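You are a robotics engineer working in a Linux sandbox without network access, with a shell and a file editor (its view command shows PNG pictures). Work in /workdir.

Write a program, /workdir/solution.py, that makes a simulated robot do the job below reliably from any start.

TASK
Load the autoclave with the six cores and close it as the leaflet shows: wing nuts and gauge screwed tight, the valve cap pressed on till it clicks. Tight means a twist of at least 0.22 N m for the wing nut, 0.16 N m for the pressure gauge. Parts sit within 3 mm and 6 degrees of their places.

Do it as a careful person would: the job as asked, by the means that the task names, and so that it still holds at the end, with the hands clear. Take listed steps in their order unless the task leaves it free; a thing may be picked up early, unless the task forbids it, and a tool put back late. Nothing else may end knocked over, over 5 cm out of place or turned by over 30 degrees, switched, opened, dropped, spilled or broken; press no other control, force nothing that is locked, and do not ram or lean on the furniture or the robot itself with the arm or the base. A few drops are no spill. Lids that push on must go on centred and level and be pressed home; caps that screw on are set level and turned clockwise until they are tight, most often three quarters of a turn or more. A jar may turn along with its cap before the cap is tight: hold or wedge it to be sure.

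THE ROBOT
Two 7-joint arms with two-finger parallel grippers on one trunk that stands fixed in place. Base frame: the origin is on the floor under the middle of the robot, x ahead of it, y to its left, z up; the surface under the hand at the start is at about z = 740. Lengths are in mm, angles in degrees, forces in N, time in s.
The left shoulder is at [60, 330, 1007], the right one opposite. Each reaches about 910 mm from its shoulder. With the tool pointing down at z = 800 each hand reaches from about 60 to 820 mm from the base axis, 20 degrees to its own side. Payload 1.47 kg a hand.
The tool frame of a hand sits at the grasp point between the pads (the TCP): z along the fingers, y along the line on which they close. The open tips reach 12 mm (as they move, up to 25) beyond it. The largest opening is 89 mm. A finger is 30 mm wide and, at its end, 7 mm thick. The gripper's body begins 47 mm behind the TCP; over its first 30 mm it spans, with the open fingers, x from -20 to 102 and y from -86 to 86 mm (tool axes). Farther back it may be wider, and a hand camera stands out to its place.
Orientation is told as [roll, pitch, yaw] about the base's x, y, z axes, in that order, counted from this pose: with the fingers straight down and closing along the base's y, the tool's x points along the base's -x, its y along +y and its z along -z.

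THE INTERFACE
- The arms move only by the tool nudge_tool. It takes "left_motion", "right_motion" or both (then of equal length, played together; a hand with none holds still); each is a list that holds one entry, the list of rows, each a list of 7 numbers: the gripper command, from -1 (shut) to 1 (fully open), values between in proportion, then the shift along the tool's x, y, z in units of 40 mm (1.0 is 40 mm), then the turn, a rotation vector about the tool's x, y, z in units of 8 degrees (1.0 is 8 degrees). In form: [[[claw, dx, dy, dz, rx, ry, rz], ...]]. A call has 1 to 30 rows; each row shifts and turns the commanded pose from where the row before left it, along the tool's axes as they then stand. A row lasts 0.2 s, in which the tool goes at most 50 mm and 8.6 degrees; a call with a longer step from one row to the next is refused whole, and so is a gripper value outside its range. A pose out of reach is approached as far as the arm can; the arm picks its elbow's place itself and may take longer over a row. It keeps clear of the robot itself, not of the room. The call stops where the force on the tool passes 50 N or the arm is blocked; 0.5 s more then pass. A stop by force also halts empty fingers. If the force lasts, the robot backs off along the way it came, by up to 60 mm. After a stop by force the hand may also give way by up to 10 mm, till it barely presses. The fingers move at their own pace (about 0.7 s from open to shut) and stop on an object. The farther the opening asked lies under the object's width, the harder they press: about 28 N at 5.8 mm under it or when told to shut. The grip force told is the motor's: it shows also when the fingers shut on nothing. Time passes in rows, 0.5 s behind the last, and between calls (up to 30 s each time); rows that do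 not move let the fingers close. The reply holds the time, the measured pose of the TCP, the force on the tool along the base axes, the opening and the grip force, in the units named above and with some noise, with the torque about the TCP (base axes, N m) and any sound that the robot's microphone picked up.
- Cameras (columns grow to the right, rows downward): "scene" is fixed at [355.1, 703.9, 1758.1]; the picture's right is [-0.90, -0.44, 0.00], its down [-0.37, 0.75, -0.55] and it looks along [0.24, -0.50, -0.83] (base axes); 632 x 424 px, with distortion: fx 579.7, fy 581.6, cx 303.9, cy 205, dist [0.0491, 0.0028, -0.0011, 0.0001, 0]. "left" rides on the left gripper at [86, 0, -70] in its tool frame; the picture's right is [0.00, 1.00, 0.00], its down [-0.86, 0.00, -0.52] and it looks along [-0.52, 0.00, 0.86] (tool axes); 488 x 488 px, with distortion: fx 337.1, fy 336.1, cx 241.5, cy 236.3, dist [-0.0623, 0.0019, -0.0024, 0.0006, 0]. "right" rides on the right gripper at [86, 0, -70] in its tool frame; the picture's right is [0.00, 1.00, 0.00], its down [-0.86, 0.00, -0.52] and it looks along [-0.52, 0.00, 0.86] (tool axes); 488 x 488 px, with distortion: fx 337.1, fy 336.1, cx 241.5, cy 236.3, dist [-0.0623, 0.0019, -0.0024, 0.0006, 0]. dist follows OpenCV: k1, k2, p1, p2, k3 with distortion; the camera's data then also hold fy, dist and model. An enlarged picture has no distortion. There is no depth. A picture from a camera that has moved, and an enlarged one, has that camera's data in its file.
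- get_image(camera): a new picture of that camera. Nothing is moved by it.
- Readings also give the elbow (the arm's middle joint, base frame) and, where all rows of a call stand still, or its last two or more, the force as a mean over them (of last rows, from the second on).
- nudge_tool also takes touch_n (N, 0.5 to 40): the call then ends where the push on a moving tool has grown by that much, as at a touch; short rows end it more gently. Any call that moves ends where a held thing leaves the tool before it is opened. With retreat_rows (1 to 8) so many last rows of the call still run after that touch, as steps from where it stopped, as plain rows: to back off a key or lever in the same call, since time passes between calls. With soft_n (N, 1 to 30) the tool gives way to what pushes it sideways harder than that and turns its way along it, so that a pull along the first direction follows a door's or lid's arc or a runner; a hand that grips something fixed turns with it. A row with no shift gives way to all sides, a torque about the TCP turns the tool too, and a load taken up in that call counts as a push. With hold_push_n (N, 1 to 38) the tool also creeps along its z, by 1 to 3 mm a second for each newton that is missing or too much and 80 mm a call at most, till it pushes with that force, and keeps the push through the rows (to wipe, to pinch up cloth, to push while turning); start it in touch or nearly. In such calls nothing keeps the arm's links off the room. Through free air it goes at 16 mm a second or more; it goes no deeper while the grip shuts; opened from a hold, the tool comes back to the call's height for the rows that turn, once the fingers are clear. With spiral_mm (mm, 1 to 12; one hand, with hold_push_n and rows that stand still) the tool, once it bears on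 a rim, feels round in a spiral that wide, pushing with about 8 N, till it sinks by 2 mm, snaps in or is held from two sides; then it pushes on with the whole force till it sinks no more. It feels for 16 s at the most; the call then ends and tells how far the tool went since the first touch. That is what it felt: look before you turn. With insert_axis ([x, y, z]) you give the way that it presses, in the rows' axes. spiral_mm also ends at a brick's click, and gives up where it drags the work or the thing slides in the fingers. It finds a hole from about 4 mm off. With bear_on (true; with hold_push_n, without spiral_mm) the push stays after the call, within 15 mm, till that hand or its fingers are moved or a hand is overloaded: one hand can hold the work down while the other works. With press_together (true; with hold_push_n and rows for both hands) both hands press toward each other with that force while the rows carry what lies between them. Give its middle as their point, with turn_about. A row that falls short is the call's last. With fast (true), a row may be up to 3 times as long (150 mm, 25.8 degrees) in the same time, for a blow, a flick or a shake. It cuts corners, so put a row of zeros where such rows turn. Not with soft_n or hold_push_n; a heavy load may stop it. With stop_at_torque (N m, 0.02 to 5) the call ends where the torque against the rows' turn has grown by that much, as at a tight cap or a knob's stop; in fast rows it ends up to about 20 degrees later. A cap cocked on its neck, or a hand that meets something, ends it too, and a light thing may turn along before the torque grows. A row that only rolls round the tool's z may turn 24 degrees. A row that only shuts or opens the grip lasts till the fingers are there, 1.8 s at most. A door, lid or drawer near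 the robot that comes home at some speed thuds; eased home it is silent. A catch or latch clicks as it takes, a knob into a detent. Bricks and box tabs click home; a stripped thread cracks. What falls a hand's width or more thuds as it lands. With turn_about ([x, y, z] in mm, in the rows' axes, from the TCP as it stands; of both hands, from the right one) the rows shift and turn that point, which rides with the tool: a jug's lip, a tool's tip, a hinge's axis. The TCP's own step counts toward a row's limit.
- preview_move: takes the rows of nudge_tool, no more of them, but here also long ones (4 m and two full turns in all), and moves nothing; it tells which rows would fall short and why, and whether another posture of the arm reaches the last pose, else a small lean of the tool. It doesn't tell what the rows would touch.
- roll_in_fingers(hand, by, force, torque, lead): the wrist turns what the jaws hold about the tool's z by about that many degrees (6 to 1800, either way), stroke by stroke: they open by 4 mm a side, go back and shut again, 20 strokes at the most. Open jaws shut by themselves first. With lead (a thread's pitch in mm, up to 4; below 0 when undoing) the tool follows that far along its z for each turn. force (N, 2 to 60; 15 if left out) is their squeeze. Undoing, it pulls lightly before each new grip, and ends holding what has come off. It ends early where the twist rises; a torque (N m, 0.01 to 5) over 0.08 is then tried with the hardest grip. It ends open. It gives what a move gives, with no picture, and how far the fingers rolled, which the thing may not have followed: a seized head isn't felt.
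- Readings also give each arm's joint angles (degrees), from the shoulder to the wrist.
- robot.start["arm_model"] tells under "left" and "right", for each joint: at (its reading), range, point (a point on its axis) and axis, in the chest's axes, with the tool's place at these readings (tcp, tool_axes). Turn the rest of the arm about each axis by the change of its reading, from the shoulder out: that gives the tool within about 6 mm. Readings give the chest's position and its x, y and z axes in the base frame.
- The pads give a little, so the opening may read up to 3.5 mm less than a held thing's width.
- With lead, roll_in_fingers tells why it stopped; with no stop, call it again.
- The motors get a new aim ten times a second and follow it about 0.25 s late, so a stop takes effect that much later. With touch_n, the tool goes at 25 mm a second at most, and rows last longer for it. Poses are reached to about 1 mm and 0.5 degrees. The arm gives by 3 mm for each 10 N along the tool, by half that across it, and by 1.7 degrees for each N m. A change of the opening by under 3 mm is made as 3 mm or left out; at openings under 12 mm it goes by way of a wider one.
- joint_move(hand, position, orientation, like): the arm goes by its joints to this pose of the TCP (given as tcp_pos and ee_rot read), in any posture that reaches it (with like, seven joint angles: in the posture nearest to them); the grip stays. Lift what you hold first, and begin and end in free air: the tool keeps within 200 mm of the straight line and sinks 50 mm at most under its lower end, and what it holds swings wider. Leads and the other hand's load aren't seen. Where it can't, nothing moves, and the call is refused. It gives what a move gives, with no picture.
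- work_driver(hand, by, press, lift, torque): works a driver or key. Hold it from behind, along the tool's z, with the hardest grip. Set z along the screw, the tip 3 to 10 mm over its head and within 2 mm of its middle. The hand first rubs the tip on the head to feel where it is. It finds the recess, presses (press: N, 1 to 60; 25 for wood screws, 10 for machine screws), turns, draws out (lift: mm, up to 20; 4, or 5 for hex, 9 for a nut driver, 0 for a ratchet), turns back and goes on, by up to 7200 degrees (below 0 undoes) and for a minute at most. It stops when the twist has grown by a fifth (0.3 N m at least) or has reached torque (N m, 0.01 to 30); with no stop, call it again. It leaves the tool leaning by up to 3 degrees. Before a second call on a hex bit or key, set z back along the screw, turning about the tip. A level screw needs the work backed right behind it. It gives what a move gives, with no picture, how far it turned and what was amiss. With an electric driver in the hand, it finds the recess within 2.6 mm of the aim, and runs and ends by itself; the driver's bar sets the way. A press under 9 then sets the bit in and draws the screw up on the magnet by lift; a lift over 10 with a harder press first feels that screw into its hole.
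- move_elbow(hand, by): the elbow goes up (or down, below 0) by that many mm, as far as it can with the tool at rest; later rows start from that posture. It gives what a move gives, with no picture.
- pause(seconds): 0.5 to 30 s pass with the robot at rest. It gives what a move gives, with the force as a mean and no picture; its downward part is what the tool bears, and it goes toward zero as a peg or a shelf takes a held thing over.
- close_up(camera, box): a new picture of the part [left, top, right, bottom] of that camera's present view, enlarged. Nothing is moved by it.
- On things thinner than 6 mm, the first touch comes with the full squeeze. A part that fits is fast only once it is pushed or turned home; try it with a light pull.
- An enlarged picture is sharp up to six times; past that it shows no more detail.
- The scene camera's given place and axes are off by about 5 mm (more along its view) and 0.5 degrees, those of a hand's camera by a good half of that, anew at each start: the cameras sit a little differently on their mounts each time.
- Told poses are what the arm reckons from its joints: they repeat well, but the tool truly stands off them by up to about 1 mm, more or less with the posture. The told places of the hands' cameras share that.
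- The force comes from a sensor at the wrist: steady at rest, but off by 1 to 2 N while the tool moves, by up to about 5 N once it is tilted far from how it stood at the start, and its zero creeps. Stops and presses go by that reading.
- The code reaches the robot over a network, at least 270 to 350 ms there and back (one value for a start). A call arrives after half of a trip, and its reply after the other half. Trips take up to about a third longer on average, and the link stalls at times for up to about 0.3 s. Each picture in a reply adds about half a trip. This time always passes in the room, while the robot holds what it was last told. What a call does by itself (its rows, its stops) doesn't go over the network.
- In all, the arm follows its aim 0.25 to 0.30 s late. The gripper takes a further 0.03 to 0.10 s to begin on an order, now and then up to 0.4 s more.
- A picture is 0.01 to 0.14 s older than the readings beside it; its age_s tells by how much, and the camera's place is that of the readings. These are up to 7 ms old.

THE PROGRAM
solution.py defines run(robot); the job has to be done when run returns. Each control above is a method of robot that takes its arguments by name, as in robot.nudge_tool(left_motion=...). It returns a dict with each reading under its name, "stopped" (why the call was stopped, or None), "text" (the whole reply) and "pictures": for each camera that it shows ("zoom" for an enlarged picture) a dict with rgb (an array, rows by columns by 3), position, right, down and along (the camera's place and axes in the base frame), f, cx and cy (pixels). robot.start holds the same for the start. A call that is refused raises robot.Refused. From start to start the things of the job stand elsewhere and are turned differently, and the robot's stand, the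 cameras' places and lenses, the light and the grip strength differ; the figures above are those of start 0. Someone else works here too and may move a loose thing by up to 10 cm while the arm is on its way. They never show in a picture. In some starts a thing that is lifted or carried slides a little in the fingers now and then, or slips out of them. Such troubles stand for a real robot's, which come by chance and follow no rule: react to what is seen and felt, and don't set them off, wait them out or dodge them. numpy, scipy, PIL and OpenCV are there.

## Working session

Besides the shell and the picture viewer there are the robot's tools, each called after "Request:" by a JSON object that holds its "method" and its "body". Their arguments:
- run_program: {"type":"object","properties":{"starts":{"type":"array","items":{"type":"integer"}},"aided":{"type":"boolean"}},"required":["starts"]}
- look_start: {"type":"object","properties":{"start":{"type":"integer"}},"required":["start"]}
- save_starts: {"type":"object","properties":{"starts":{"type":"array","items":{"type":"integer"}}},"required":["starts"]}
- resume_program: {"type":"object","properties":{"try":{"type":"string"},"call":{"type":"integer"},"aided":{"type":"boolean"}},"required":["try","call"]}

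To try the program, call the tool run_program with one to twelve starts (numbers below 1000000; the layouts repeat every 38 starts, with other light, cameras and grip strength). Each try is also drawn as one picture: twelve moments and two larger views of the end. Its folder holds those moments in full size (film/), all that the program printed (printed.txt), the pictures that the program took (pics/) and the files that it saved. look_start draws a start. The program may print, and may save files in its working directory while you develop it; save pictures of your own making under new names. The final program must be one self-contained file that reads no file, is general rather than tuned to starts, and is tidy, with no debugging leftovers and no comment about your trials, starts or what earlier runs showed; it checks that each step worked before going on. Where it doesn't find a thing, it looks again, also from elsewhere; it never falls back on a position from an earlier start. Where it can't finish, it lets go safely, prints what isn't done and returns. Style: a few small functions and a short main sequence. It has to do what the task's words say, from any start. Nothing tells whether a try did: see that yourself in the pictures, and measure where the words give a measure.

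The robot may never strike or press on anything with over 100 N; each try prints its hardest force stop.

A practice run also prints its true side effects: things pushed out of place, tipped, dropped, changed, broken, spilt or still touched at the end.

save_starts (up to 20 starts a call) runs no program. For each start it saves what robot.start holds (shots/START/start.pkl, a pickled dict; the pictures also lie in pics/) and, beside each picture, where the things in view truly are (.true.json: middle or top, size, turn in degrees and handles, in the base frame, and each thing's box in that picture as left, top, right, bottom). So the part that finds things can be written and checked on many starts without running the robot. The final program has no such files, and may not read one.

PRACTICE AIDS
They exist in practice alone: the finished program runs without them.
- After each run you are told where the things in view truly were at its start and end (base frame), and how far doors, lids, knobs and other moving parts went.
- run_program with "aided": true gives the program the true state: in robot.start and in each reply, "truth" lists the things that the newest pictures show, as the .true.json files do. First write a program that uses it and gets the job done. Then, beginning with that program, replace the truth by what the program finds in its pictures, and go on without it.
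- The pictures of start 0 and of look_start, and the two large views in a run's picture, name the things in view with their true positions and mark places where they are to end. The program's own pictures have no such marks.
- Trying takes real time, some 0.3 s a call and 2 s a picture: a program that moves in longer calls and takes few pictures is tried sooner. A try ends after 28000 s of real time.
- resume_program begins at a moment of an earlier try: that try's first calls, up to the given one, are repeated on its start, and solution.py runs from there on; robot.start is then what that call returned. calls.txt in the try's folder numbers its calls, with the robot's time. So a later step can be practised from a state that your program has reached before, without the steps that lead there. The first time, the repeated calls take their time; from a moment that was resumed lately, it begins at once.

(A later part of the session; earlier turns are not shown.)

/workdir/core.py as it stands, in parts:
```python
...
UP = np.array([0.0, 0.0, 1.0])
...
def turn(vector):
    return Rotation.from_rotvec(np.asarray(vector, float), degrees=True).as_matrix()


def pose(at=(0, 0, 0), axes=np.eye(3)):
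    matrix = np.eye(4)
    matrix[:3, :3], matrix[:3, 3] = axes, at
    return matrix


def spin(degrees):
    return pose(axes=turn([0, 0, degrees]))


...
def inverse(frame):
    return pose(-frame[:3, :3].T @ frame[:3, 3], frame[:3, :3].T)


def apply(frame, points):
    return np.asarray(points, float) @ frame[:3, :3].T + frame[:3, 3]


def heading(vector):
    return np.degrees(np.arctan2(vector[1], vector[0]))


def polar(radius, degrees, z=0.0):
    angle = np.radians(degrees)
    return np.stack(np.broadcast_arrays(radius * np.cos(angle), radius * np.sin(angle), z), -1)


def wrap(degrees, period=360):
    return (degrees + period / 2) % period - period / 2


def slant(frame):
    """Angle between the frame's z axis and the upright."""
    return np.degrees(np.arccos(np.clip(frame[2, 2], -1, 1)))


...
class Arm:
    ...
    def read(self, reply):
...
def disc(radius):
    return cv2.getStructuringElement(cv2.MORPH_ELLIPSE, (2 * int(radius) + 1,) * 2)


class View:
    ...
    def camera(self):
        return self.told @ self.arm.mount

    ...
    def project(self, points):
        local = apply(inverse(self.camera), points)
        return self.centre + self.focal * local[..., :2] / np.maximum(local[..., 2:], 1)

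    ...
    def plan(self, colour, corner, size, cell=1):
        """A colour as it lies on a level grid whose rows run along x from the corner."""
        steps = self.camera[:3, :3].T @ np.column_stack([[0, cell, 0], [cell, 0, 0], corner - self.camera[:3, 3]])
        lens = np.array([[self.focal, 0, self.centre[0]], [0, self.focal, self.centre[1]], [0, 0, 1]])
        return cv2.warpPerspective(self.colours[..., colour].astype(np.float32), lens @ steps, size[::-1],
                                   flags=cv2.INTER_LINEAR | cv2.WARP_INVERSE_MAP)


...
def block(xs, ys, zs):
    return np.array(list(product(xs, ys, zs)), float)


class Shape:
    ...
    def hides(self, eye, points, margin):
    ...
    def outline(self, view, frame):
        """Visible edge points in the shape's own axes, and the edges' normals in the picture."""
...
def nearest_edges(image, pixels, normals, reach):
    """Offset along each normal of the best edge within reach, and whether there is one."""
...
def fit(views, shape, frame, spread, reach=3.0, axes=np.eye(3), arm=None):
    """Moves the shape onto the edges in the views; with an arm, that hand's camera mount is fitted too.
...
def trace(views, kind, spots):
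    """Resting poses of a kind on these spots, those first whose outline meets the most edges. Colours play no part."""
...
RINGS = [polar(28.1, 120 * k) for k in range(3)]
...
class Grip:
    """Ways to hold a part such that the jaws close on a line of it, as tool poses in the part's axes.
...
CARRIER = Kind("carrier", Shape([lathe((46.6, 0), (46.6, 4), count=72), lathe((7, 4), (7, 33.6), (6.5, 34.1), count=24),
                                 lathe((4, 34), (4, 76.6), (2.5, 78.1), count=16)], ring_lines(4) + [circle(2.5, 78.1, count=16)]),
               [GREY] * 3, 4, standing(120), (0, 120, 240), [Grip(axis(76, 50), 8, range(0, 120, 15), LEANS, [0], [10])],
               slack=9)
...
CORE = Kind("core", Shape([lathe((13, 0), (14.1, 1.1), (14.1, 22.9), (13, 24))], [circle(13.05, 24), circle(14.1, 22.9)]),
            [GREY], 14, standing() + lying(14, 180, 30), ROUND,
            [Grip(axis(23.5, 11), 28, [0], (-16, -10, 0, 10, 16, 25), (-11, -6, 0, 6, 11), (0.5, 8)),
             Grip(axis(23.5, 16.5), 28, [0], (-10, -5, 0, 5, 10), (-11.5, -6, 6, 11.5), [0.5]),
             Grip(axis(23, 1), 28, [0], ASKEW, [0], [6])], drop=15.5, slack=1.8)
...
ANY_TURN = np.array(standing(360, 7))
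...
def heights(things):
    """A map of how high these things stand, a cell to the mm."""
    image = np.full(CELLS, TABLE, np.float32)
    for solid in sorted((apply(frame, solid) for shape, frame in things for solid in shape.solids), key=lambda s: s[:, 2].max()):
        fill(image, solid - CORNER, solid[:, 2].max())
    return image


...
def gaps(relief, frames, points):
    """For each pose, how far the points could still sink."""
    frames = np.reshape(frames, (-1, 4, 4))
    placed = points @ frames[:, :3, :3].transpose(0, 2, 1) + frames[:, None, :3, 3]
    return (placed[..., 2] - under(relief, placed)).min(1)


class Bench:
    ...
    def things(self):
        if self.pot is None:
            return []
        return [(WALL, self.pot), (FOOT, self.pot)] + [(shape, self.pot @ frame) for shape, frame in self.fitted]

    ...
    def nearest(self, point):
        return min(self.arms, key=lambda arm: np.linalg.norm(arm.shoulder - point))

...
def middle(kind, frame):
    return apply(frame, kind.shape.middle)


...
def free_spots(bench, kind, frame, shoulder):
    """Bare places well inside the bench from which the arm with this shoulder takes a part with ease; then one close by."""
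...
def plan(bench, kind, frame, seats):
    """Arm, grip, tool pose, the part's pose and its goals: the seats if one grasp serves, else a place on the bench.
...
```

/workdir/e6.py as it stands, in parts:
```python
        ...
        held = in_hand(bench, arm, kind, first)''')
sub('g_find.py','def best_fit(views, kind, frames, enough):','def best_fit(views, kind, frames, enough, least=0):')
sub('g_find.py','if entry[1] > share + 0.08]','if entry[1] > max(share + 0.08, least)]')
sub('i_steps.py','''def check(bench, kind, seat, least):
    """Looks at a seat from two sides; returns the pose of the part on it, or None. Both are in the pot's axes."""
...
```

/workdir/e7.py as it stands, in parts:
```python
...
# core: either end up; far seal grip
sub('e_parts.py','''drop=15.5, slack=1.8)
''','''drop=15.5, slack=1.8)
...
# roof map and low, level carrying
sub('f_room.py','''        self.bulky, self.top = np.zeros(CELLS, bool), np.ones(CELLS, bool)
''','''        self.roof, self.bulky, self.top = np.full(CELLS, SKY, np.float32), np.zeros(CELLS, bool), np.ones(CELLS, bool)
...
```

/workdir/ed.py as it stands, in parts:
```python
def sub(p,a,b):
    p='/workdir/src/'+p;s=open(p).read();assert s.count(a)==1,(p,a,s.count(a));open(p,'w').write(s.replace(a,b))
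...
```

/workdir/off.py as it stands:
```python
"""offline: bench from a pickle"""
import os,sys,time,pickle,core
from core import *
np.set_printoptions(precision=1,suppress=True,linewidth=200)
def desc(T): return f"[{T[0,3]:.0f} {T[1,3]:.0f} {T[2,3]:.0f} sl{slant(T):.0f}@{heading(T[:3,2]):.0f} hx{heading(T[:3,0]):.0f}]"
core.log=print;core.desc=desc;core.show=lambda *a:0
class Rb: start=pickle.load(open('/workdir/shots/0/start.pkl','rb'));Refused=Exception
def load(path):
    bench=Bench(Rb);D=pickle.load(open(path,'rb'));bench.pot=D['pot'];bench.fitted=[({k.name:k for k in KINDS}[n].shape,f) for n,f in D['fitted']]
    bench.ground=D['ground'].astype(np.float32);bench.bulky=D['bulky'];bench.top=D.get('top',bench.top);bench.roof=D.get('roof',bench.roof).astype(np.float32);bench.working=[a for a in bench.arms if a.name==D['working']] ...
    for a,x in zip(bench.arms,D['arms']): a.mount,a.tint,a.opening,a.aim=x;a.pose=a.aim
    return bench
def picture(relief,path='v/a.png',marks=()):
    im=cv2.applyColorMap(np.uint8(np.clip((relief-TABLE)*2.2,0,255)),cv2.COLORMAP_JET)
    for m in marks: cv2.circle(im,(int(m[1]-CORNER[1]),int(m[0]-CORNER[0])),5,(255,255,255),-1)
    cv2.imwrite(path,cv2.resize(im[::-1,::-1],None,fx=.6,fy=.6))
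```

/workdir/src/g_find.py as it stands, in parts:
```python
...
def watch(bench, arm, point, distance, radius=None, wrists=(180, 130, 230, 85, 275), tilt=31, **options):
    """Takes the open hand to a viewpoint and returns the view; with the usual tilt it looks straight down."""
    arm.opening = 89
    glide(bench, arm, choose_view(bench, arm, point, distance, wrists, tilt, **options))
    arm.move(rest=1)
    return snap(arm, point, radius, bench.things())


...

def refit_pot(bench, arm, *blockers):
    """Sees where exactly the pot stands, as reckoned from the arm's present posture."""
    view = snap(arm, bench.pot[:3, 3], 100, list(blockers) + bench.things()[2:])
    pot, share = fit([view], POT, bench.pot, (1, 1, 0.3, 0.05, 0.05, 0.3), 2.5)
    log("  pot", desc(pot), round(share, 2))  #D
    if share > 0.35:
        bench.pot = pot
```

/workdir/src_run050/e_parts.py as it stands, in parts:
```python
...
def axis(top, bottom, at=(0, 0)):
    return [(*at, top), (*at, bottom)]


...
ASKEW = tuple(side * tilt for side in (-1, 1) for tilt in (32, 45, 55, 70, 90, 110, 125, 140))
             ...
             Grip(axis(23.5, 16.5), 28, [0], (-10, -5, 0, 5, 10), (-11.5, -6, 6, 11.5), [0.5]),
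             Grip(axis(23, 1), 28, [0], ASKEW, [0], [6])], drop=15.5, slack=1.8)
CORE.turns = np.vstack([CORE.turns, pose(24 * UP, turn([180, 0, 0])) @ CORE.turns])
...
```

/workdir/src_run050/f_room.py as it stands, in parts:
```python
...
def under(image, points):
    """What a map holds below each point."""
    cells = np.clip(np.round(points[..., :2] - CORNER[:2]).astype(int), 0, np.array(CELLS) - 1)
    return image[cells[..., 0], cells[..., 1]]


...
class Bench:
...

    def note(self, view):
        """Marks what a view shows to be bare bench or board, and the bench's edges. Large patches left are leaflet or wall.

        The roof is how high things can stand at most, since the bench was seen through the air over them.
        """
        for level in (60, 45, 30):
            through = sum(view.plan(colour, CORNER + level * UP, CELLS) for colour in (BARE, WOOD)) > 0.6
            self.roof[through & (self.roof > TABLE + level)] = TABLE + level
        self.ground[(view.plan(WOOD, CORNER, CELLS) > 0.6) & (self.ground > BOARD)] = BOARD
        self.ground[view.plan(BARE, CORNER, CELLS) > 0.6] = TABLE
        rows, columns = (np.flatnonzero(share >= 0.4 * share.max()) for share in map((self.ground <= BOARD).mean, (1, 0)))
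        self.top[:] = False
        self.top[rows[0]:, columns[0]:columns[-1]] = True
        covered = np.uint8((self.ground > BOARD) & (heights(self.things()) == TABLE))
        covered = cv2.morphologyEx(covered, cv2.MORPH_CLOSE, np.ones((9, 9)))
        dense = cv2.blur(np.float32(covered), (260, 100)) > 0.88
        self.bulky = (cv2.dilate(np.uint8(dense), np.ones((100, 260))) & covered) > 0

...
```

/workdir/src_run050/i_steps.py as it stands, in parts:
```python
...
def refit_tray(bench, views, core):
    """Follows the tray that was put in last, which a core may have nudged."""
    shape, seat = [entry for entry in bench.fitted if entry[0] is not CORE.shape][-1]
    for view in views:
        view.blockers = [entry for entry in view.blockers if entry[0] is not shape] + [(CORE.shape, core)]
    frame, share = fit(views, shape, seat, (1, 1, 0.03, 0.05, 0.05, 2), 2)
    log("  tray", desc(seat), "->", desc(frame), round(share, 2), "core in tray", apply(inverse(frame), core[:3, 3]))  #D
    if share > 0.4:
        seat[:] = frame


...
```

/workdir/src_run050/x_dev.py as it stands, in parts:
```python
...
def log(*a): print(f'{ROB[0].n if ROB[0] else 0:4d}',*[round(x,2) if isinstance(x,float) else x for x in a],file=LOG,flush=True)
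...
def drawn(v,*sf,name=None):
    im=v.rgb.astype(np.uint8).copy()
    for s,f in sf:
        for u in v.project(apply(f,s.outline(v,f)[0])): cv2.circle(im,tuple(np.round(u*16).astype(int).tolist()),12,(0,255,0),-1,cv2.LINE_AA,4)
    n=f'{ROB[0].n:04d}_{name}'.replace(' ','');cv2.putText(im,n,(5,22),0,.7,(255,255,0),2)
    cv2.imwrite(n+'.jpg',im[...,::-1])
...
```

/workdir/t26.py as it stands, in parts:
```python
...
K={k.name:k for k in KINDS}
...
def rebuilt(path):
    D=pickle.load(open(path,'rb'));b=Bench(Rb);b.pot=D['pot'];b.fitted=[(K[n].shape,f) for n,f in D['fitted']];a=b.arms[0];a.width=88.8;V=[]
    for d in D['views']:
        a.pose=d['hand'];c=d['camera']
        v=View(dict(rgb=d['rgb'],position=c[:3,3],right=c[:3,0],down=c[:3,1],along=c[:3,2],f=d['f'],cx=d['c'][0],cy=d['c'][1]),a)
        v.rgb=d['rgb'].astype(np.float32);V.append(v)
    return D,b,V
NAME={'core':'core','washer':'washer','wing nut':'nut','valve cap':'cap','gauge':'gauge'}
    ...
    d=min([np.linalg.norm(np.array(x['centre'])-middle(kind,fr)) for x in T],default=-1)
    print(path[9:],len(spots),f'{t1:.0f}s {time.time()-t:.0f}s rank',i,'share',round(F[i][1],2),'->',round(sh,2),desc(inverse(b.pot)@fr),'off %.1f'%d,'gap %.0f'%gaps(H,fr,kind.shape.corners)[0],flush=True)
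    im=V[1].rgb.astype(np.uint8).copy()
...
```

```bash
cd /workdir && cat src/a_head.py src/b_arm.py
```

```text
"""Loads the bench autoclave and closes it, in the order of its leaflet."""
from collections import namedtuple
from itertools import product

import cv2
import numpy as np
from scipy.spatial import ConvexHull
from scipy.spatial.transform import Rotation

UP = np.array([0.0, 0.0, 1.0])
TABLE = 740.0


class Trouble(Exception):
    """A step went wrong in a way that another attempt may mend."""


class Lost(Exception):
    """The job can't be finished."""


# ---------------------------------------------------------------- poses (4 x 4 matrices, mm and degrees)

def turn(vector):
    return Rotation.from_rotvec(np.asarray(vector, float), degrees=True).as_matrix()


def pose(at=(0, 0, 0), axes=np.eye(3)):
    matrix = np.eye(4)
    matrix[:3, :3], matrix[:3, 3] = axes, at
    return matrix


def spin(degrees):
    return pose(axes=turn([0, 0, degrees]))


def raised(frame, by):
    return pose([0, 0, by]) @ frame


def inverse(frame):
    return pose(-frame[:3, :3].T @ frame[:3, 3], frame[:3, :3].T)


def apply(frame, points):
    return np.asarray(points, float) @ frame[:3, :3].T + frame[:3, 3]


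def heading(vector):
    return np.degrees(np.arctan2(vector[1], vector[0]))


def polar(radius, degrees, z=0.0):
    angle = np.radians(degrees)
    return np.stack(np.broadcast_arrays(radius * np.cos(angle), radius * np.sin(angle), z), -1)


def wrap(degrees, period=360):
    return (degrees + period / 2) % period - period / 2


def slant(frame):
    """Angle between the frame's z axis and the upright."""
    return np.degrees(np.arccos(np.clip(frame[2, 2], -1, 1)))


def apart(a, b):
    """Distance in plan between two frames."""
    return np.linalg.norm(a[:2, 3] - b[:2, 3])


def pointing(yaw, tilt=0.0):
    """Tool axes with the fingers down; a positive tilt lifts the camera's side."""
    return turn([0, 0, yaw]) @ turn([0, tilt, 0]) @ np.diag([-1.0, 1.0, -1.0])


# ---------------------------------------------------------------- arms

def tip_reach(width):
    """How far the finger tips stand beyond the TCP at this opening."""
    return np.sqrt(55 ** 2 - ((width - 17) / 2) ** 2) - 30.4


class Arm:
    def __init__(self, robot, name):
        self.robot, self.name = robot, name
        self.model = {key: np.array(value, float) for key, value in robot.start["arm_model"][name].items()}
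        self.chest = np.array(robot.start["chest position"])
        self.shoulder = self.chest + self.model["point"][0]
        self.side = np.sign(self.shoulder[1])
        self.home = pose([330, 480 * self.side, 1020], pointing(180 + 30 * self.side))
        self.opening, self.mount, self.tint, self.heard = 89.0, np.eye(4), None, ""
        self.read(robot.start)
        self.aim = self.pose

    def read(self, reply):
        angles = Rotation.from_euler("xyz", reply[self.name + "_ee_rot"], degrees=True)
        self.pose = pose(reply[self.name + "_tcp_pos"], angles.as_matrix() @ pointing(0))
        self.width = reply[self.name + "_gripper_width"]
        self.force = np.array(reply.get(self.name + "_mean force", reply[self.name + "_force"]))
        self.torque = np.array(reply[self.name + "_torque"])
        self.joints = np.array(reply[self.name + "_joint angles"])
        self.stopped, self.text = reply["stopped"], reply["text"]
        self.heard += " ".join(line for line in self.text.splitlines() if line.startswith("heard"))

    def forward(self, joints):
        """Joint axes, joint places, tool axes and TCP for a batch of postures."""
        m, count = self.model, len(joints)
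        rot, shift, axes, points = np.tile(np.eye(3), (count, 1, 1)), np.tile(self.chest, (count, 1)), [], []
        for j in range(7):
            axes.append(rot @ m["axis"][j])
            points.append(rot @ m["point"][j] + shift)
            rot = rot @ turn(np.outer(joints[:, j] - m["at"][j], m["axis"][j]))
            shift = points[-1] - rot @ m["point"][j]
        return np.stack(axes, 1), np.stack(points, 1), rot @ m["tool_axes"].T, rot @ m["tcp"] + shift

    def solve(self, frames, seed=None):
        """Elbow-up postures for a batch of tool poses, and how comfortable they are (below 0: out of reach)."""
        frames = np.reshape(frames, (-1, 4, 4))
        side, (low, high) = np.sign(self.model["axis"][0, 2]), self.model["range"].T
        bearing = heading((frames[:, :3, 3] - 200 * frames[:, :3, 2] - self.shoulder).T)
        yaw = heading(frames[:, :3, 1].T) - 90
        joints = np.tile([0.0, 20, 0, 100, 0, 60, 0], (len(frames), 1))
        joints[:, 0], joints[:, 6] = side * bearing, side * wrap(180 - yaw + bearing)
        if seed is not None:
            joints[:] = seed
        weight = np.array([1, 1, 0.15, 1, 1, 1, 1.0])
        for _ in range(30):
            axes, points, rot, tcp = self.forward(joints)
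            miss = np.hstack([frames[:, :3, 3] - tcp,
                              300 * Rotation.from_matrix(frames[:, :3, :3] @ rot.transpose(0, 2, 1)).as_rotvec()])
            jac = np.concatenate([np.cross(axes, tcp[:, None] - points), 300 * axes], 2) * weight[:, None]
            step = jac @ np.linalg.solve(jac.transpose(0, 2, 1) @ jac + 60 * np.eye(6), miss[..., None])
            step = np.degrees(step[..., 0]) * weight
            joints = np.clip(joints + step / np.maximum(1, np.abs(step).max(1, keepdims=True) / 20), low, high)
        ease = np.column_stack([np.minimum(joints - low, high - joints) - [15, 10, 15, 5, 30, 10, 25],
                                60 - np.abs(joints[:, 2]), 4 * (joints[:, 3] - 39), np.maximum(-15, 100 - np.abs(joints[:, 4])),
                                2 * (joints[:, 5] - 22)]).min(1)
        return joints, np.where(np.linalg.norm(miss, axis=1) < 1.5, ease, -99)

    def drawn_in(self, frames, bend=42):
        """The poses, each drawn toward the shoulder until the elbow reads this much; at 23 the arm is straight."""
        frames = np.array(frames)
        for _ in range(25):
            far = self.solve(frames)[0][:, 3] < bend
            if not far.any():
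                break
            frames[far, :2, 3] += 0.007 * (self.shoulder[:2] - frames[far, :2, 3])
        return frames

    def travel(self, frame):
        """A free move by the joints, high over everything; tells whether there was a way."""
        if self.aim[2, 3] < 990:
            self.move(raised(self.aim, 15), *self.drawn_in([raised(self.aim, 1010 - self.aim[2, 3])]))
        angles = Rotation.from_matrix(frame[:3, :3] @ pointing(0)).as_euler("xyz", degrees=True)
        try:
            self.read(self.robot.joint_move(hand=self.name, position=frame[:3, 3].tolist(), orientation=angles.tolist(),
                                            like=self.solve(frame)[0][0].tolist()))
        except self.robot.Refused as refusal:  #D
            log("refused", desc(frame), self.joints, refusal)  #D
            return False  #D
        except self.robot.Refused:
            return False
        self.aim = self.pose if self.stopped else frame
        return not self.stopped

    def park(self):
        """Takes the hand out to its own side. While there is no free way, it edges the joints toward that posture."""
        for _ in range(10):
            if self.travel(self.home):
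                break
            way = self.solve(self.home)[0][0] - self.joints
            _, _, axes, places = self.forward(self.joints + np.outer(np.linspace(0, 35, 8)[1:], way / max(35, *np.abs(way))))
            self.move(*map(pose, np.maximum(places, [250, -900, 1010]), axes))
            log("STAGE", self.joints, desc(self.pose), self.stopped, 'out of reach' in self.text)  #D

    def unwind(self):
        """Brings the arm back to an elbow-up posture, if it has left that."""
        if abs(self.joints[2]) > 50:
            before = self.joints  #D
            self.read(self.robot.move_elbow(hand=self.name, by=200))
            log("ELBOW", before, self.joints, self.pose[:3, 3] - self.aim[:3, 3], self.stopped)  #D
            self.aim = self.pose
        if self.joints[3] < 23 or np.abs(self.joints - self.solve(self.pose)[0][0]).max() > 75:
            log("UNWIND", self.joints, self.solve(self.pose))  #D
            self.park()

    def arc(self, goal):
        """Poses from here to the goal with all joints turning evenly, so that the wrist neither flips nor meets its stop."""
        ends = self.solve([self.aim, goal])[0]
        count = max(np.linalg.norm(goal[:3, 3] - self.aim[:3, 3]) / 30, np.abs(ends[1] - ends[0]).max() / 7.5)
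        _, _, axes, places = self.forward(np.linspace(*ends, int(count) + 2))
        return np.array([self.aim, *map(pose, places[1:-1], axes[1:-1]), goal])

    def move(self, *frames, step=40, twist=8, rest=0, **options):
        """Straight moves through the given poses; tells whether something stopped them."""
        rows = []
        for frame in frames:
            change = Rotation.from_matrix(self.aim[:3, :3].T @ frame[:3, :3]).as_rotvec(degrees=True)
            way = self.aim[:3, :3].T @ (frame[:3, 3] - self.aim[:3, 3])
            count = max(1, int(np.ceil(max(np.linalg.norm(way) / step, np.linalg.norm(change) / twist))))
            rows += [[*(turn(-change * i / count) @ way / count / 40), *(change / count / 8)] for i in range(count)]
            self.aim = frame
        rows = [[float(x) for x in (self.opening / 44.5 - 1, *row)] for row in rows + [np.zeros(6)] * rest]
        for first in range(0, len(rows), 30):
            self.read(self.robot.nudge_tool(**{self.name + "_motion": [rows[first:first + 30]]}, **options))
            if self.stopped:
                break
        cut = bool(self.stopped) or "out of reach" in self.text and np.abs(self.pose - self.aim).max() > 4
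        if cut:
            self.aim = self.pose
        return cut

    def grip(self, opening):
        self.opening = float(np.clip(opening, 0, 89))
        self.move(rest=1)
```

```bash
cd /workdir && ls runs/050_start1/*.pkl | head -30; cat > t27.py <<'E'
"""coverage of grasps on cores lying on a tray: t27.py start nfitted out"""
from off import *
import glob
core.log=lambda *a:0
start,n,out=sys.argv[1],int(sys.argv[2]),int(sys.argv[3])
files=sorted(glob.glob(f'runs/050_start{start}/bench*.pkl'),key=lambda s:int(s.split('bench')[1][:-4]))
b=load(files[n-1]);rng=np.random.default_rng(1)
if os.environ.get('FLAT'):
    CORE.grips.append(Grip([(-9,0,12),(9,0,12)],24,(0,180),range(-20,21,10),(-10,-5,0,5,10),(0,6),turn([90,0,0])))
if out:
    spot=free_spots(b,CARRIER,b.pot,b.nearest(b.pot[:3,3]).shoulder)[0]
    mv=inverse(b.pot)@pose(spot)@inverse(b.fitted[0][1])
    for _,f in b.fitted: f[:]=mv@f
shape,seat=[e for e in b.fitted if e[0].radius>45][-1];top=b.pot@seat
H=heights(b.things());done=0
while done<10:
    f=top@pose(polar(rng.uniform(20,34),rng.uniform(0,360),3.5+2+14))@spin(rng.uniform(0,180))@pose(axes=turn([90,0,0]))@pose(-12*UP)
    if gaps(H,f,CORE.shape.corners)[0]<-2 or np.linalg.norm((apply(f,CORE.shape.corners)-top[:3,3])[:,:2],axis=1).max()>48: continue
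    done+=1
    m=middle(CORE,f)-top[:3,3];t=time.time()
    seats=top@pose(RINGS[2]+3*UP)@ANY_TURN
    c=plan(b,CORE,f,seats)
    print(f'r {np.linalg.norm(m[:2]):.0f} az {heading(m):.0f} axis-radial {wrap(heading(f[:3,2])-heading(m),180):.0f}', None if c is None else (CORE.grips.index(c[1]),'direct' if c[4] is seats else 'relay %.0f'%slant(c[4][0]),desc(c[2])),f'{time.time()-t:.0f}s',flush=True)
E
nproc; (echo shelf; timeout 250 python3 t27.py 1 6 0) > v/o1.txt & (echo shelf flat; FLAT=1 timeout 250 python3 t27.py 1 6 0) > v/o2.txt & wait; cat v/o1.txt v/o2.txt
```

```text
runs/050_start1/bench1003.pkl
runs/050_start1/bench1085.pkl
runs/050_start1/bench118.pkl
runs/050_start1/bench1192.pkl
runs/050_start1/bench1450.pkl
runs/050_start1/bench1525.pkl
runs/050_start1/bench162.pkl
runs/050_start1/bench217.pkl
runs/050_start1/bench284.pkl
runs/050_start1/bench321.pkl
runs/050_start1/bench471.pkl
runs/050_start1/bench549.pkl
runs/050_start1/bench586.pkl
runs/050_start1/bench681.pkl
runs/050_start1/bench719.pkl
runs/050_start1/bench755.pkl
runs/050_start1/bench797.pkl
runs/050_start1/bench843.pkl
runs/050_start1/bench887.pkl
runs/050_start1/bench920.pkl
2
shelf
r 20 az -90 axis-radial -85 None 1s
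r 24 az 174 axis-radial -88 None 0s
r 28 az 92 axis-radial -32 None 0s
r 27 az -177 axis-radial 42 None 0s
r 31 az 68 axis-radial -14 None 1s
r 23 az -131 axis-radial 5 None 0s
r 22 az 134 axis-radial 12 None 0s
r 32 az -133 axis-radial 8 None 0s
r 25 az -165 axis-radial -70 None 0s
r 26 az -122 axis-radial -67 None 1s
shelf flat
r 20 az -90 axis-radial -85 None 1s
r 24 az 174 axis-radial -88 (3, 'relay 90', '[630 -39 831 sl175@175 hx-5]') 2s
r 28 az 92 axis-radial -32 None 1s
r 27 az -177 axis-radial 42 None 1s
r 31 az 68 axis-radial -14 None 1s
r 23 az -131 axis-radial 5 None 1s
r 22 az 134 axis-radial 12 None 1s
r 32 az -133 axis-radial 8 None 1s
r 25 az -165 axis-radial -70 None 1s
r 26 az -122 axis-radial -67 None 1s
```

```bash
cd /workdir && (echo shelf; timeout 250 python3 t27.py 1 6 1; echo carrier2;  timeout 250 python3 t27.py 1 3 1) > v/o1.txt & cd /workdir; (echo shelf flat; FLAT=1 timeout 250 python3 t27.py 1 6 1;echo carrier2 flat;  FLAT=1 timeout 250 python3 t27.py 1 3 1) > v/o2.txt ; sleep 5; cat v/o1.txt v/o2.txt | cut -c1-100
```

```text
shelf
r 20 az -89 axis-radial -84 None 1s
r 24 az 174 axis-radial -88 None 1s
r 21 az -130 axis-radial 13 (2, 'direct', '[669 -304 804 sl122@63 hx63]') 1s
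r 28 az 93 axis-radial -32 (2, 'direct', '[690 -235 816 sl142@-99 hx50]') 1s
r 27 az -177 axis-radial 42 (2, 'direct', '[654 -289 810 sl121@54 hx22]') 1s
r 31 az 68 axis-radial -15 None 0s
r 23 az -130 axis-radial 5 (0, 'direct', '[665 -306 811 sl115@54 hx-126]') 1s
r 22 az 134 axis-radial 12 (0, 'direct', '[660 -249 811 sl115@-34 hx146]') 1s
r 30 az -125 axis-radial -68 None 0s
r 32 az -133 axis-radial 8 (0, 'direct', '[658 -312 811 sl115@55 hx-125]') 1s
carrier2
r 20 az -89 axis-radial -84 None 0s
r 21 az -129 axis-radial 13 (2, 'direct', '[672 -306 777 sl121@73 hx41]') 1s
r 27 az -176 axis-radial 42 (2, 'direct', '[652 -288 776 sl122@46 hx46]') 0s
r 22 az -65 axis-radial -82 None 0s
r 30 az -59 axis-radial 20 None 0s
r 23 az -130 axis-radial 5 (2, 'direct', '[668 -307 777 sl121@64 hx32]') 1s
r 20 az -118 axis-radial 13 (2, 'direct', '[677 -308 771 sl122@75 hx75]') 1s
r 23 az -83 axis-radial 31 None 0s
r 30 az -125 axis-radial -68 None 0s
r 32 az -132 axis-radial 8 (2, 'direct', '[662 -313 777 sl121@65 hx33]') 1s
shelf flat
r 20 az -89 axis-radial -84 None 1s
r 24 az 174 axis-radial -88 (3, 'relay 90', '[666 -272 812 sl180@86 hx-4]') 2s
r 21 az -130 axis-radial 13 (2, 'direct', '[669 -304 804 sl122@63 hx63]') 1s
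r 28 az 93 axis-radial -32 (2, 'direct', '[690 -235 816 sl142@-99 hx50]') 1s
r 27 az -177 axis-radial 42 (2, 'direct', '[654 -289 810 sl121@54 hx22]') 1s
r 31 az 68 axis-radial -15 None 1s
r 23 az -130 axis-radial 5 (0, 'direct', '[665 -306 811 sl115@54 hx-126]') 1s
r 22 az 134 axis-radial 12 (0, 'direct', '[660 -249 811 sl115@-34 hx146]') 1s
r 30 az -125 axis-radial -68 (3, 'relay 90', '[671 -306 812 sl175@78 hx-103]') 2s
r 32 az -133 axis-radial 8 (0, 'direct', '[658 -312 811 sl115@55 hx-125]') 1s
carrier2 flat
r 20 az -89 axis-radial -84 (3, 'relay 90', '[693 -316 772 sl115@97 hx97]') 1s
r 21 az -129 axis-radial 13 (2, 'direct', '[672 -306 777 sl121@73 hx41]') 1s
r 27 az -176 axis-radial 42 (2, 'direct', '[652 -288 776 sl122@46 hx46]') 1s
r 22 az -65 axis-radial -82 None 1s
r 30 az -59 axis-radial 20 None 1s
r 23 az -130 axis-radial 5 (2, 'direct', '[668 -307 777 sl121@64 hx32]') 1s
r 20 az -118 axis-radial 13 (2, 'direct', '[677 -308 771 sl122@75 hx75]') 1s
r 23 az -83 axis-radial 31 None 1s
r 30 az -125 axis-radial -68 (3, 'relay 90', '[673 -300 778 sl180@-103 hx78]') 2s
r 32 az -132 axis-radial 8 (2, 'direct', '[662 -313 777 sl121@65 hx33]') 1s
```

```bash
cd /workdir && cp -r src src_ctx14 && python3 - <<'E'
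from ed import *
sub('g_find.py','''def refit_pot(bench, arm, *blockers):''','''def fallen(bench, kind):
    """The pose of a small part that has fallen on the last tray or on the lid, or None.

    The rings of a tray look much like a core, so a part counts only if the tray's lines don't show through it.
    """
    shape, seat = bench.tray()
    tray, relief, views, lines = bench.pot @ seat, heights(bench.things()), [], []
    for leans in ((16, 26, 8), (-7, 0, -14)):
        view = watch(bench, bench.working, apply(tray, 20 * UP), 230, 95, leans=leans)
        view.blockers = [entry for entry in view.blockers if entry[0] is not shape]
        points, normals = shape.outline(view, tray)
        points, view.blockers = apply(tray, points), view.blockers[:1]
        lines.append((view.camera[:3, 3], points, nearest_edges(view.rgb, view.project(points), normals, 2)[1]))
        views.append(view)
    spots = block(range(-75, 76, 3), range(-75, 76, 3), [0]) + tray[:3, 3]
    spots[:, 2] = under(cv2.dilate(relief, disc(6)), spots)
    fits = [fit(views, kind.shape, frame, (3, 3, 3, 3, 3, 12), 3) for frame in trace(views, kind, spots)[:40]]
    for frame, share in sorted(fits, key=lambda entry: -entry[1]):
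        back = inverse(frame)
        through = np.concatenate([seen[kind.shape.hides(apply(back, eye), apply(back, points), -1)] for eye, points, seen in lines])
        log("  fallen", kind.name, desc(inverse(bench.pot) @ frame), round(share, 2), through.sum(), len(through), gaps(relief, frame, kind.shape.corners)) if share > 0.45 else 0  #D
        if share > 0.6 and through.sum() <= 0.9 * len(through) and gaps(relief, frame, kind.shape.corners) > -6:
            drawn(views[1], (kind.shape, frame), name="fallen_" + kind.name)  #D
            return frame
    drawn(views[1], name="notfallen_" + kind.name)  #D
    return None


def refit_pot(bench, arm, *blockers):''')
sub('f_room.py','''    def note(self, view):''','''    def tray(self):
        """The large part that was fitted last: its shape and its pose in the pot's axes."""
        return [entry for entry in self.fitted if entry[0].radius > 45][-1]

    def note(self, view):''')
sub('i_steps.py','''    shape, seat = [entry for entry in bench.fitted if entry[0] is not CORE.shape][-1]
''','''    shape, seat = bench.tray()
''')
E
./mk.sh y9; cat > t28.py <<'E'
"""fallen() on dumps: t28.py startglob tag [kind]"""
from t26 import *
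core.drawn=lambda *a,**k:0
for path in sorted(glob.glob('runs/051_start%s/stray_*%s.pkl'%(sys.argv[1],sys.argv[2]))):
    D,b,V=rebuilt(path);kind=K[sys.argv[3] if len(sys.argv)>3 else D['kind']];t=time.time()
    for v in V: v.blockers+=b.things()
    it=iter(V);core.watch=lambda *a,**k:next(it);L=[];core.log=lambda *a:L.append(a)
    fr=fallen(b,kind)
    T=[x for x in D['truth'] if NAME[kind.name] in x['name'] and np.linalg.norm(np.array(x['centre'])[:2]-b.pot[:2,3])<90]
    d=-1 if fr is None else min([np.linalg.norm(np.array(x['centre'])-middle(kind,fr)) for x in T],default=-1)
    best=max([l for l in L if l[4]<=.9*l[5] and l[6]>-6],key=lambda l:l[3],default=[0,0,0,0,0,0,0])
    print(path[9:],kind.name,f'{time.time()-t:.0f}s','NONE' if fr is None else 'found off %.1f'%d,*best[2:],flush=True)
E
(timeout 550 python3 t28.py '*' core; timeout 400 python3 t28.py '*' none) > v/o1.txt 2>&1 &
cd /workdir; (for k in washer cap gauge nut; do timeout 400 python3 t28.py '*' $k; done) > v/o2.txt 2>&1; wait; cat v/o1.txt v/o2.txt
```

```text
start0/stray_0238_core.pkl core 6s found off 0.9 [-14 24 -43 sl0@84 hx-1] 0.75 84 161 [-0.1]
start10/stray_0199_core.pkl core 7s found off 1.8 [-13 37 -63 sl93@-82 hx8] 0.69 90 134 [-2.]
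start12/stray_0314_core.pkl core 5s found off 1.4 [-25 -20 -28 sl94@-28 hx62] 0.8 135 190 [-0.5]
start3/stray_0153_core.pkl core 5s found off 2.1 [7 10 -63 sl88@61 hx151] 0.7 121 144 [-1.4]
start8/stray_0201_core.pkl core 5s found off 2.0 [-18 37 -63 sl94@-71 hx19] 0.72 55 112 [-2.5]
start0/stray_0164_none.pkl core 6s NONE 0 0 0 0 0
start0/stray_0209_none.pkl core 7s NONE 0 0 0 0 0
start10/stray_0121_none.pkl core 8s NONE 0 0 0 0 0
start10/stray_0168_none.pkl core 8s NONE 0 0 0 0 0
start12/stray_0190_none.pkl core 7s NONE 0 0 0 0 0
start12/stray_0234_none.pkl core 7s NONE 0 0 0 0 0
start12/stray_0282_none.pkl core 7s NONE 0 0 0 0 0
start14/stray_0203_none.pkl washer 2s found off 7.8 [45 45 21 sl4@28 hx-3] 0.64 0 0 [1.3]
start17/stray_0226_none.pkl washer 2s NONE [71 -62 -84 sl0@-43 hx3] 0.51 0 0 [-0.4]
start2/stray_0198_none.pkl washer 2s found off 11.8 [44 44 25 sl7@37 hx-2] 0.63 0 0 [5.]
start3/stray_0126_none.pkl core 7s NONE 0 0 0 0 0
start4/stray_0197_none.pkl washer 2s NONE [45 46 21 sl5@14 hx-3] 0.58 0 0 [1.2]
start5/stray_0194_none.pkl washer 2s found off 6.1 [45 46 19 sl3@26 hx-2] 0.65 0 0 [-0.2]
start7/stray_0211_none.pkl washer 2s found off 9.8 [44 45 23 sl4@19 hx-2] 0.68 0 0 [3.1]
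start8/stray_0115_none.pkl core 7s NONE 0 0 0 0 0
start8/stray_0174_none.pkl core 9s NONE 0 0 0 0 0
start9/stray_0192_none.pkl washer 2s found off 11.0 [45 44 24 sl5@38 hx5] 0.6 0 0 [3.9]
start14/stray_0230_washer.pkl washer 2s found off 1.9 [-34 4 15 sl1@-147 hx-2] 0.73 0 0 [1.]
start17/stray_0254_washer.pkl washer 2s found off 1.9 [26 -21 14 sl2@-169 hx1] 0.75 0 0 [-0.9]
start2/stray_0227_washer.pkl washer 2s found off 0.9 [28 -24 14 sl2@173 hx-1] 0.71 0 0 [-0.]
start4/stray_0225_washer.pkl washer 2s found off 2.6 [30 -21 16 sl1@151 hx-4] 0.71 0 0 [2.1]
start5/stray_0220_washer.pkl washer 2s found off 1.6 [-32 6 15 sl1@-132 hx-2] 0.75 0 0 [0.9]
start7/stray_0237_washer.pkl washer 2s found off 2.8 [-3 30 16 sl1@-170 hx7] 0.75 0 0 [1.9]
start9/stray_0221_washer.pkl washer 2s found off 1.3 [25 -27 13 sl2@172 hx1] 0.71 0 0 [-1.9]
start14/stray_0284_cap.pkl valve cap 6s found off -1.0 [32 -29 39 sl174@-37 hx120] 0.77 0 7 [-1.6]
start17/stray_0313_cap.pkl valve cap 5s found off -1.0 [-6 30 14 sl1@-84 hx2] 0.78 0 0 [-0.7]
start2/stray_0285_cap.pkl valve cap 6s found off -1.0 [-33 3 14 sl2@-85 hx-4] 0.82 0 0 [-0.5]
start4/stray_0279_cap.pkl valve cap 7s found off -1.0 [-33 1 40 sl176@149 hx-7] 0.86 0 0 [-0.9]
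start5/stray_0278_cap.pkl valve cap 7s found off -1.0 [35 2 38 sl174@20 hx1] 0.93 0 0 [-3.1]
start9/stray_0280_cap.pkl valve cap 8s found off -1.0 [-38 1 13 sl0@116 hx1] 0.87 0 0 [-1.1]
start14/stray_0392_gauge.pkl gauge 42s found off -1.0 [2 37 13 sl1@161 hx165] 0.96 1 76 [-1.]
start17/stray_0339_gauge.pkl gauge 45s NONE [75 -51 -84 sl2@-71 hx45] 0.48 0 0 [-2.5]
start4/stray_0336_gauge.pkl gauge 49s NONE 0 0 0 0 0
start5/stray_0327_gauge.pkl gauge 43s found off -1.0 [51 -6 33 sl91@-116 hx-26] 0.69 49 153 [5.9]
start9/stray_0309_gauge.pkl gauge 36s found off -1.0 [82 3 19 sl75@164 hx-106] 0.68 0 54 [-0.6]
start14/stray_0257_nut.pkl wing nut 22s found off -1.0 [33 -2 13 sl2@129 hx30] 0.88 0 0 [-1.3]
start17/stray_0285_nut.pkl wing nut 21s found off -1.0 [32 0 14 sl1@-11 hx34] 0.94 0 0 [-0.5]
start2/stray_0257_nut.pkl wing nut 22s found off 0.8 [42 2 26 sl122@27 hx116] 0.96 3 10 [-0.6]
start4/stray_0252_nut.pkl wing nut 21s found off 0.7 [-3 39 15 sl1@-5 hx49] 0.87 0 0 [0.4]
start5/stray_0250_nut.pkl wing nut 22s found off 2.0 [0 40 13 sl0@55 hx133] 0.93 0 0 [-0.8]
start7/stray_0263_nut.pkl wing nut 20s NONE [64 -65 -61 sl179@113 hx21] 0.56 0 0 [0.9]
start9/stray_0250_nut.pkl wing nut 20s found off 1.9 [16 35 23 sl92@-108 hx-17] 0.76 0 0 [0.8]
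```

```bash
cd /workdir && python3 - <<'E'
from ed import *
sub('g_find.py','''    fits = [fit(views, kind.shape, frame, (3, 3, 3, 3, 3, 12), 3) for frame in trace(views, kind, spots)[:40]]
    for frame, share in sorted(fits, key=lambda entry: -entry[1]):''','''    spots = spots[(spots[:, 2] > tray[2, 3] - 13) & (spots[:, 2] < tray[2, 3] + (90 if kind is CORE else 7))]
    fits = [fit(views, kind.shape, frame, (3, 3, 3, 3, 3, 12), 3) for frame in trace(views, kind, spots)[:40]]
    for frame, share in sorted(fits, key=lambda entry: 0.15 * (slant(entry[0]) > 150) - entry[1]):''')
E
./mk.sh y9; (timeout 550 python3 t28.py '[24579]' none; timeout 550 python3 t28.py '1[47]' none; timeout 400 python3 t28.py '*' cap;timeout 400 python3 t28.py '[24]' none 'wing nut') > v/o1.txt 2>&1 &
cd /workdir; (for k in gauge; do timeout 400 python3 t28.py '*' $k; done; timeout 400 python3 t28.py '[247]' washer 'valve cap') > v/o2.txt 2>&1; wait; cat v/o1.txt v/o2.txt
```

```text
start2/stray_0198_none.pkl washer 1s NONE 0 0 0 0 0
start4/stray_0197_none.pkl washer 1s NONE 0 0 0 0 0
start5/stray_0194_none.pkl washer 1s NONE 0 0 0 0 0
start7/stray_0211_none.pkl washer 1s NONE [22 78 13 sl2@-59 hx3] 0.45 0 0 [12.8]
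start9/stray_0192_none.pkl washer 1s NONE 0 0 0 0 0
start14/stray_0203_none.pkl washer 1s NONE 0 0 0 0 0
start17/stray_0226_none.pkl washer 1s NONE 0 0 0 0 0
start14/stray_0284_cap.pkl valve cap 5s found off -1.0 [33 -29 15 sl1@176 hx-2] 0.76 0 7 [1.3]
start17/stray_0313_cap.pkl valve cap 5s found off -1.0 [-6 30 14 sl1@-84 hx2] 0.78 0 0 [-0.7]
start2/stray_0285_cap.pkl valve cap 6s found off -1.0 [-33 3 14 sl2@-85 hx-4] 0.82 0 0 [-0.5]
start4/stray_0279_cap.pkl valve cap 5s found off -1.0 [-33 2 16 sl1@-27 hx-7] 0.85 0 0 [1.6]
start5/stray_0278_cap.pkl valve cap 5s found off -1.0 [37 2 14 sl4@-165 hx1] 0.81 0 0 [-1.3]
start9/stray_0280_cap.pkl valve cap 5s found off -1.0 [-38 1 13 sl0@116 hx1] 0.87 0 0 [-1.1]
start2/stray_0198_none.pkl wing nut 17s NONE [60 -39 35 sl178@68 hx-2] 0.51 11 13 [-1.6]
start4/stray_0197_none.pkl wing nut 17s NONE [63 -32 12 sl117@28 hx118] 0.46 0 0 [-0.7]
start14/stray_0392_gauge.pkl gauge 30s found off -1.0 [2 37 13 sl1@161 hx165] 0.96 1 76 [-1.]
start17/stray_0339_gauge.pkl gauge 29s NONE 0 0 0 0 0
start4/stray_0336_gauge.pkl gauge 29s NONE 0 0 0 0 0
start5/stray_0327_gauge.pkl gauge 29s found off -1.0 [51 -6 33 sl91@-116 hx-26] 0.69 49 153 [5.9]
start9/stray_0309_gauge.pkl gauge 28s found off -1.0 [82 3 19 sl75@164 hx-106] 0.68 0 54 [-0.6]
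start2/stray_0227_washer.pkl valve cap 5s NONE [27 -24 39 sl176@-23 hx2] 0.57 0 0 [-1.4]
start4/stray_0225_washer.pkl valve cap 5s NONE [28 -21 41 sl174@-9 hx-121] 0.55 0 0 [0.5]
start7/stray_0237_washer.pkl valve cap 5s NONE 0 0 0 0 0
```

```bash
cd /workdir && grep -h "  tray" runs/050_start*/log.txt | awk '{print $7,$13}' | sed 's/hx//g; s/\]//g' | awk '{d=$2; if (d>60) d-=120; if (d<-60) d+=120; printf "%.1f ", d}'; echo; grep -h "set: rise" runs/050_start1/log.txt | head -12 | sed 's/.*F \[/F [/' | cut -c1-60; python3 - <<'E'
from ed import *
sub('e_parts.py','''             Grip(axis(23, 1), 28, [0], ASKEW, [0], [6])], drop''','''             Grip(axis(23, 1), 28, [0], ASKEW, [0], [6]),
             Grip([(0, 13, 12), (0, -13, 12)], 24, (0, 180), (-20, 0, 20), (-11, 0, 11), [0], turn([90, 0, 0]), least=0.27)], drop''')
s=open('t27.py').read()
s=s.replace("f=top@pose(polar(rng.uniform(20,34),rng.uniform(0,360),3.5+2+14))@spin(rng.uniform(0,180))","f=top@pose(EMPTY_RING+[0,0,3.5+14.1])@spin(done*18)").replace("H=heights(b.things());done=0","H=heights(b.things());done=0;EMPTY_RING=RINGS[2]").replace(">48: continue",">58: print('coll')")
open('t27.py','w').write(s)
E
./mk.sh y9; (echo shelf; timeout 250 python3 t27.py 1 7 1) > v/o1.txt & cd /workdir; (echo carrier2;  timeout 250 python3 t27.py 1 3 1) > v/o2.txt ; wait; cat v/o1.txt v/o2.txt | cut -c1-100
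```

```text
-0.2 -0.2 -0.3 -0.9 -1.2 -1.1 -0.2 -0.3 -0.2 -0.0 -0.6 -0.5 -1.8 -1.9 -1.5 -0.3 -0.4 -0.4 -0.1 -0.0 -1.3 -1.6 2.6 2.5 2.6 -0.1 -0.0 -0.0 0.1 0.3 0.1 -0.1 -0.1 0.3 -0.6 -1.3 -0.6 -0.5 -0.6 -0.6 1.0 0.8 1.3 -0.0 0.1 -0.9 -0.9 -1.7 -1.8 -1.7 0.4 0.3 0.4 -0.1 -0.2 -0.3 -0.8 -0.7 -0.8 -0.1 -0.4 -0.3 -0.1 -0.1 -1.1 -1.4 -0.0 0.0 0.0 0.5 0.4 0.4 1.1 -1.3 
F [-0.2  0.5 -1.7] T [-0.07  0.   -0.01] clock: 183.7 stoppe
F [0.6 0.3 0.7] T [-0.07  0.09 -0.01] clock: 276.9 stopped i
F [ 0.9 -0.2  0.7] T [0.02 0.04 0.  ] clock: 383.7 stopped i
F [ 0.7 -0.5  0.3] T [0.03 0.05 0.02] clock: 537.8 stopped i
F [ 0.   0.  -0.9] T [0.08 0.07 0.03] clock: 627.2 stopped i
F [0.8 0.4 1. ] T [-0.15  0.09  0.03] clock: 798.9 stopped i
F [2.7 1.  0.7] T [-0.18  0.31 -0.12] clock: 966.4 stopped i
F [ 0.  -0.3  1.1] T [ 0.05 -0.01  0.02] clock: 1147.0 stopp
F [0.2 0.1 0.6] T [-0.04  0.04  0.  ] clock: 1230.1 stopped 
F [ 0.  -0.2  0.8] T [ 0.05 -0.02  0.  ] clock: 1424.1 stopp
F [ 0.3  0.2 -5. ] T [-0.07  0.04  0.08] clock: 1518.7 stopp
F [ 0.9 -0.1  0.3] T [-0.01  0.14  0.05] clock: 1604.0 stopp
shelf
r 28 az -121 axis-radial 30 (2, 'direct', '[675 -314 804 sl122@89 hx89]') 1s
r 28 az -121 axis-radial 48 (3, 'relay 90', '[665 -302 816 sl180@107 hx17]') 1s
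r 28 az -121 axis-radial 66 (3, 'relay 90', '[667 -305 816 sl180@125 hx35]') 1s
r 28 az -121 axis-radial 84 (3, 'relay 90', '[669 -308 816 sl180@143 hx53]') 1s
r 28 az -121 axis-radial -78 (3, 'relay 90', '[672 -309 816 sl180@161 hx71]') 1s
r 28 az -121 axis-radial -60 (3, 'relay 90', '[675 -310 816 sl180@179 hx89]') 1s
r 28 az -121 axis-radial -42 (2, 'direct', '[664 -306 811 sl133@32 hx3]') 1s
r 28 az -121 axis-radial -24 (2, 'direct', '[667 -309 812 sl133@50 hx21]') 1s
r 28 az -121 axis-radial -6 (0, 'direct', '[664 -315 811 sl115@53 hx-127]') 1s
r 28 az -121 axis-radial 12 (2, 'direct', '[671 -314 804 sl122@71 hx71]') 1s
carrier2
r 28 az -120 axis-radial 30 (2, 'direct', '[676 -315 771 sl122@90 hx90]') 1s
r 28 az -120 axis-radial 48 (3, 'relay 90', '[665 -303 782 sl180@-162 hx18]') 1s
r 28 az -120 axis-radial 66 (3, 'relay 90', '[667 -306 782 sl180@-144 hx36]') 1s
r 28 az -120 axis-radial 84 (3, 'relay 90', '[669 -308 782 sl180@-126 hx54]') 1s
r 28 az -120 axis-radial -78 (3, 'relay 90', '[673 -310 782 sl180@-108 hx72]') 1s
r 28 az -120 axis-radial -60 (3, 'relay 90', '[676 -310 782 sl180@-90 hx90]') 1s
r 28 az -120 axis-radial -42 (2, 'direct', '[661 -304 776 sl122@18 hx18]') 1s
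r 28 az -120 axis-radial -24 (2, 'direct', '[665 -311 777 sl121@45 hx14]') 1s
r 28 az -120 axis-radial -6 (2, 'direct', '[670 -308 774 sl145@54 hx-126]') 1s
r 28 az -120 axis-radial 12 (2, 'direct', '[671 -314 771 sl122@72 hx72]') 1s
```

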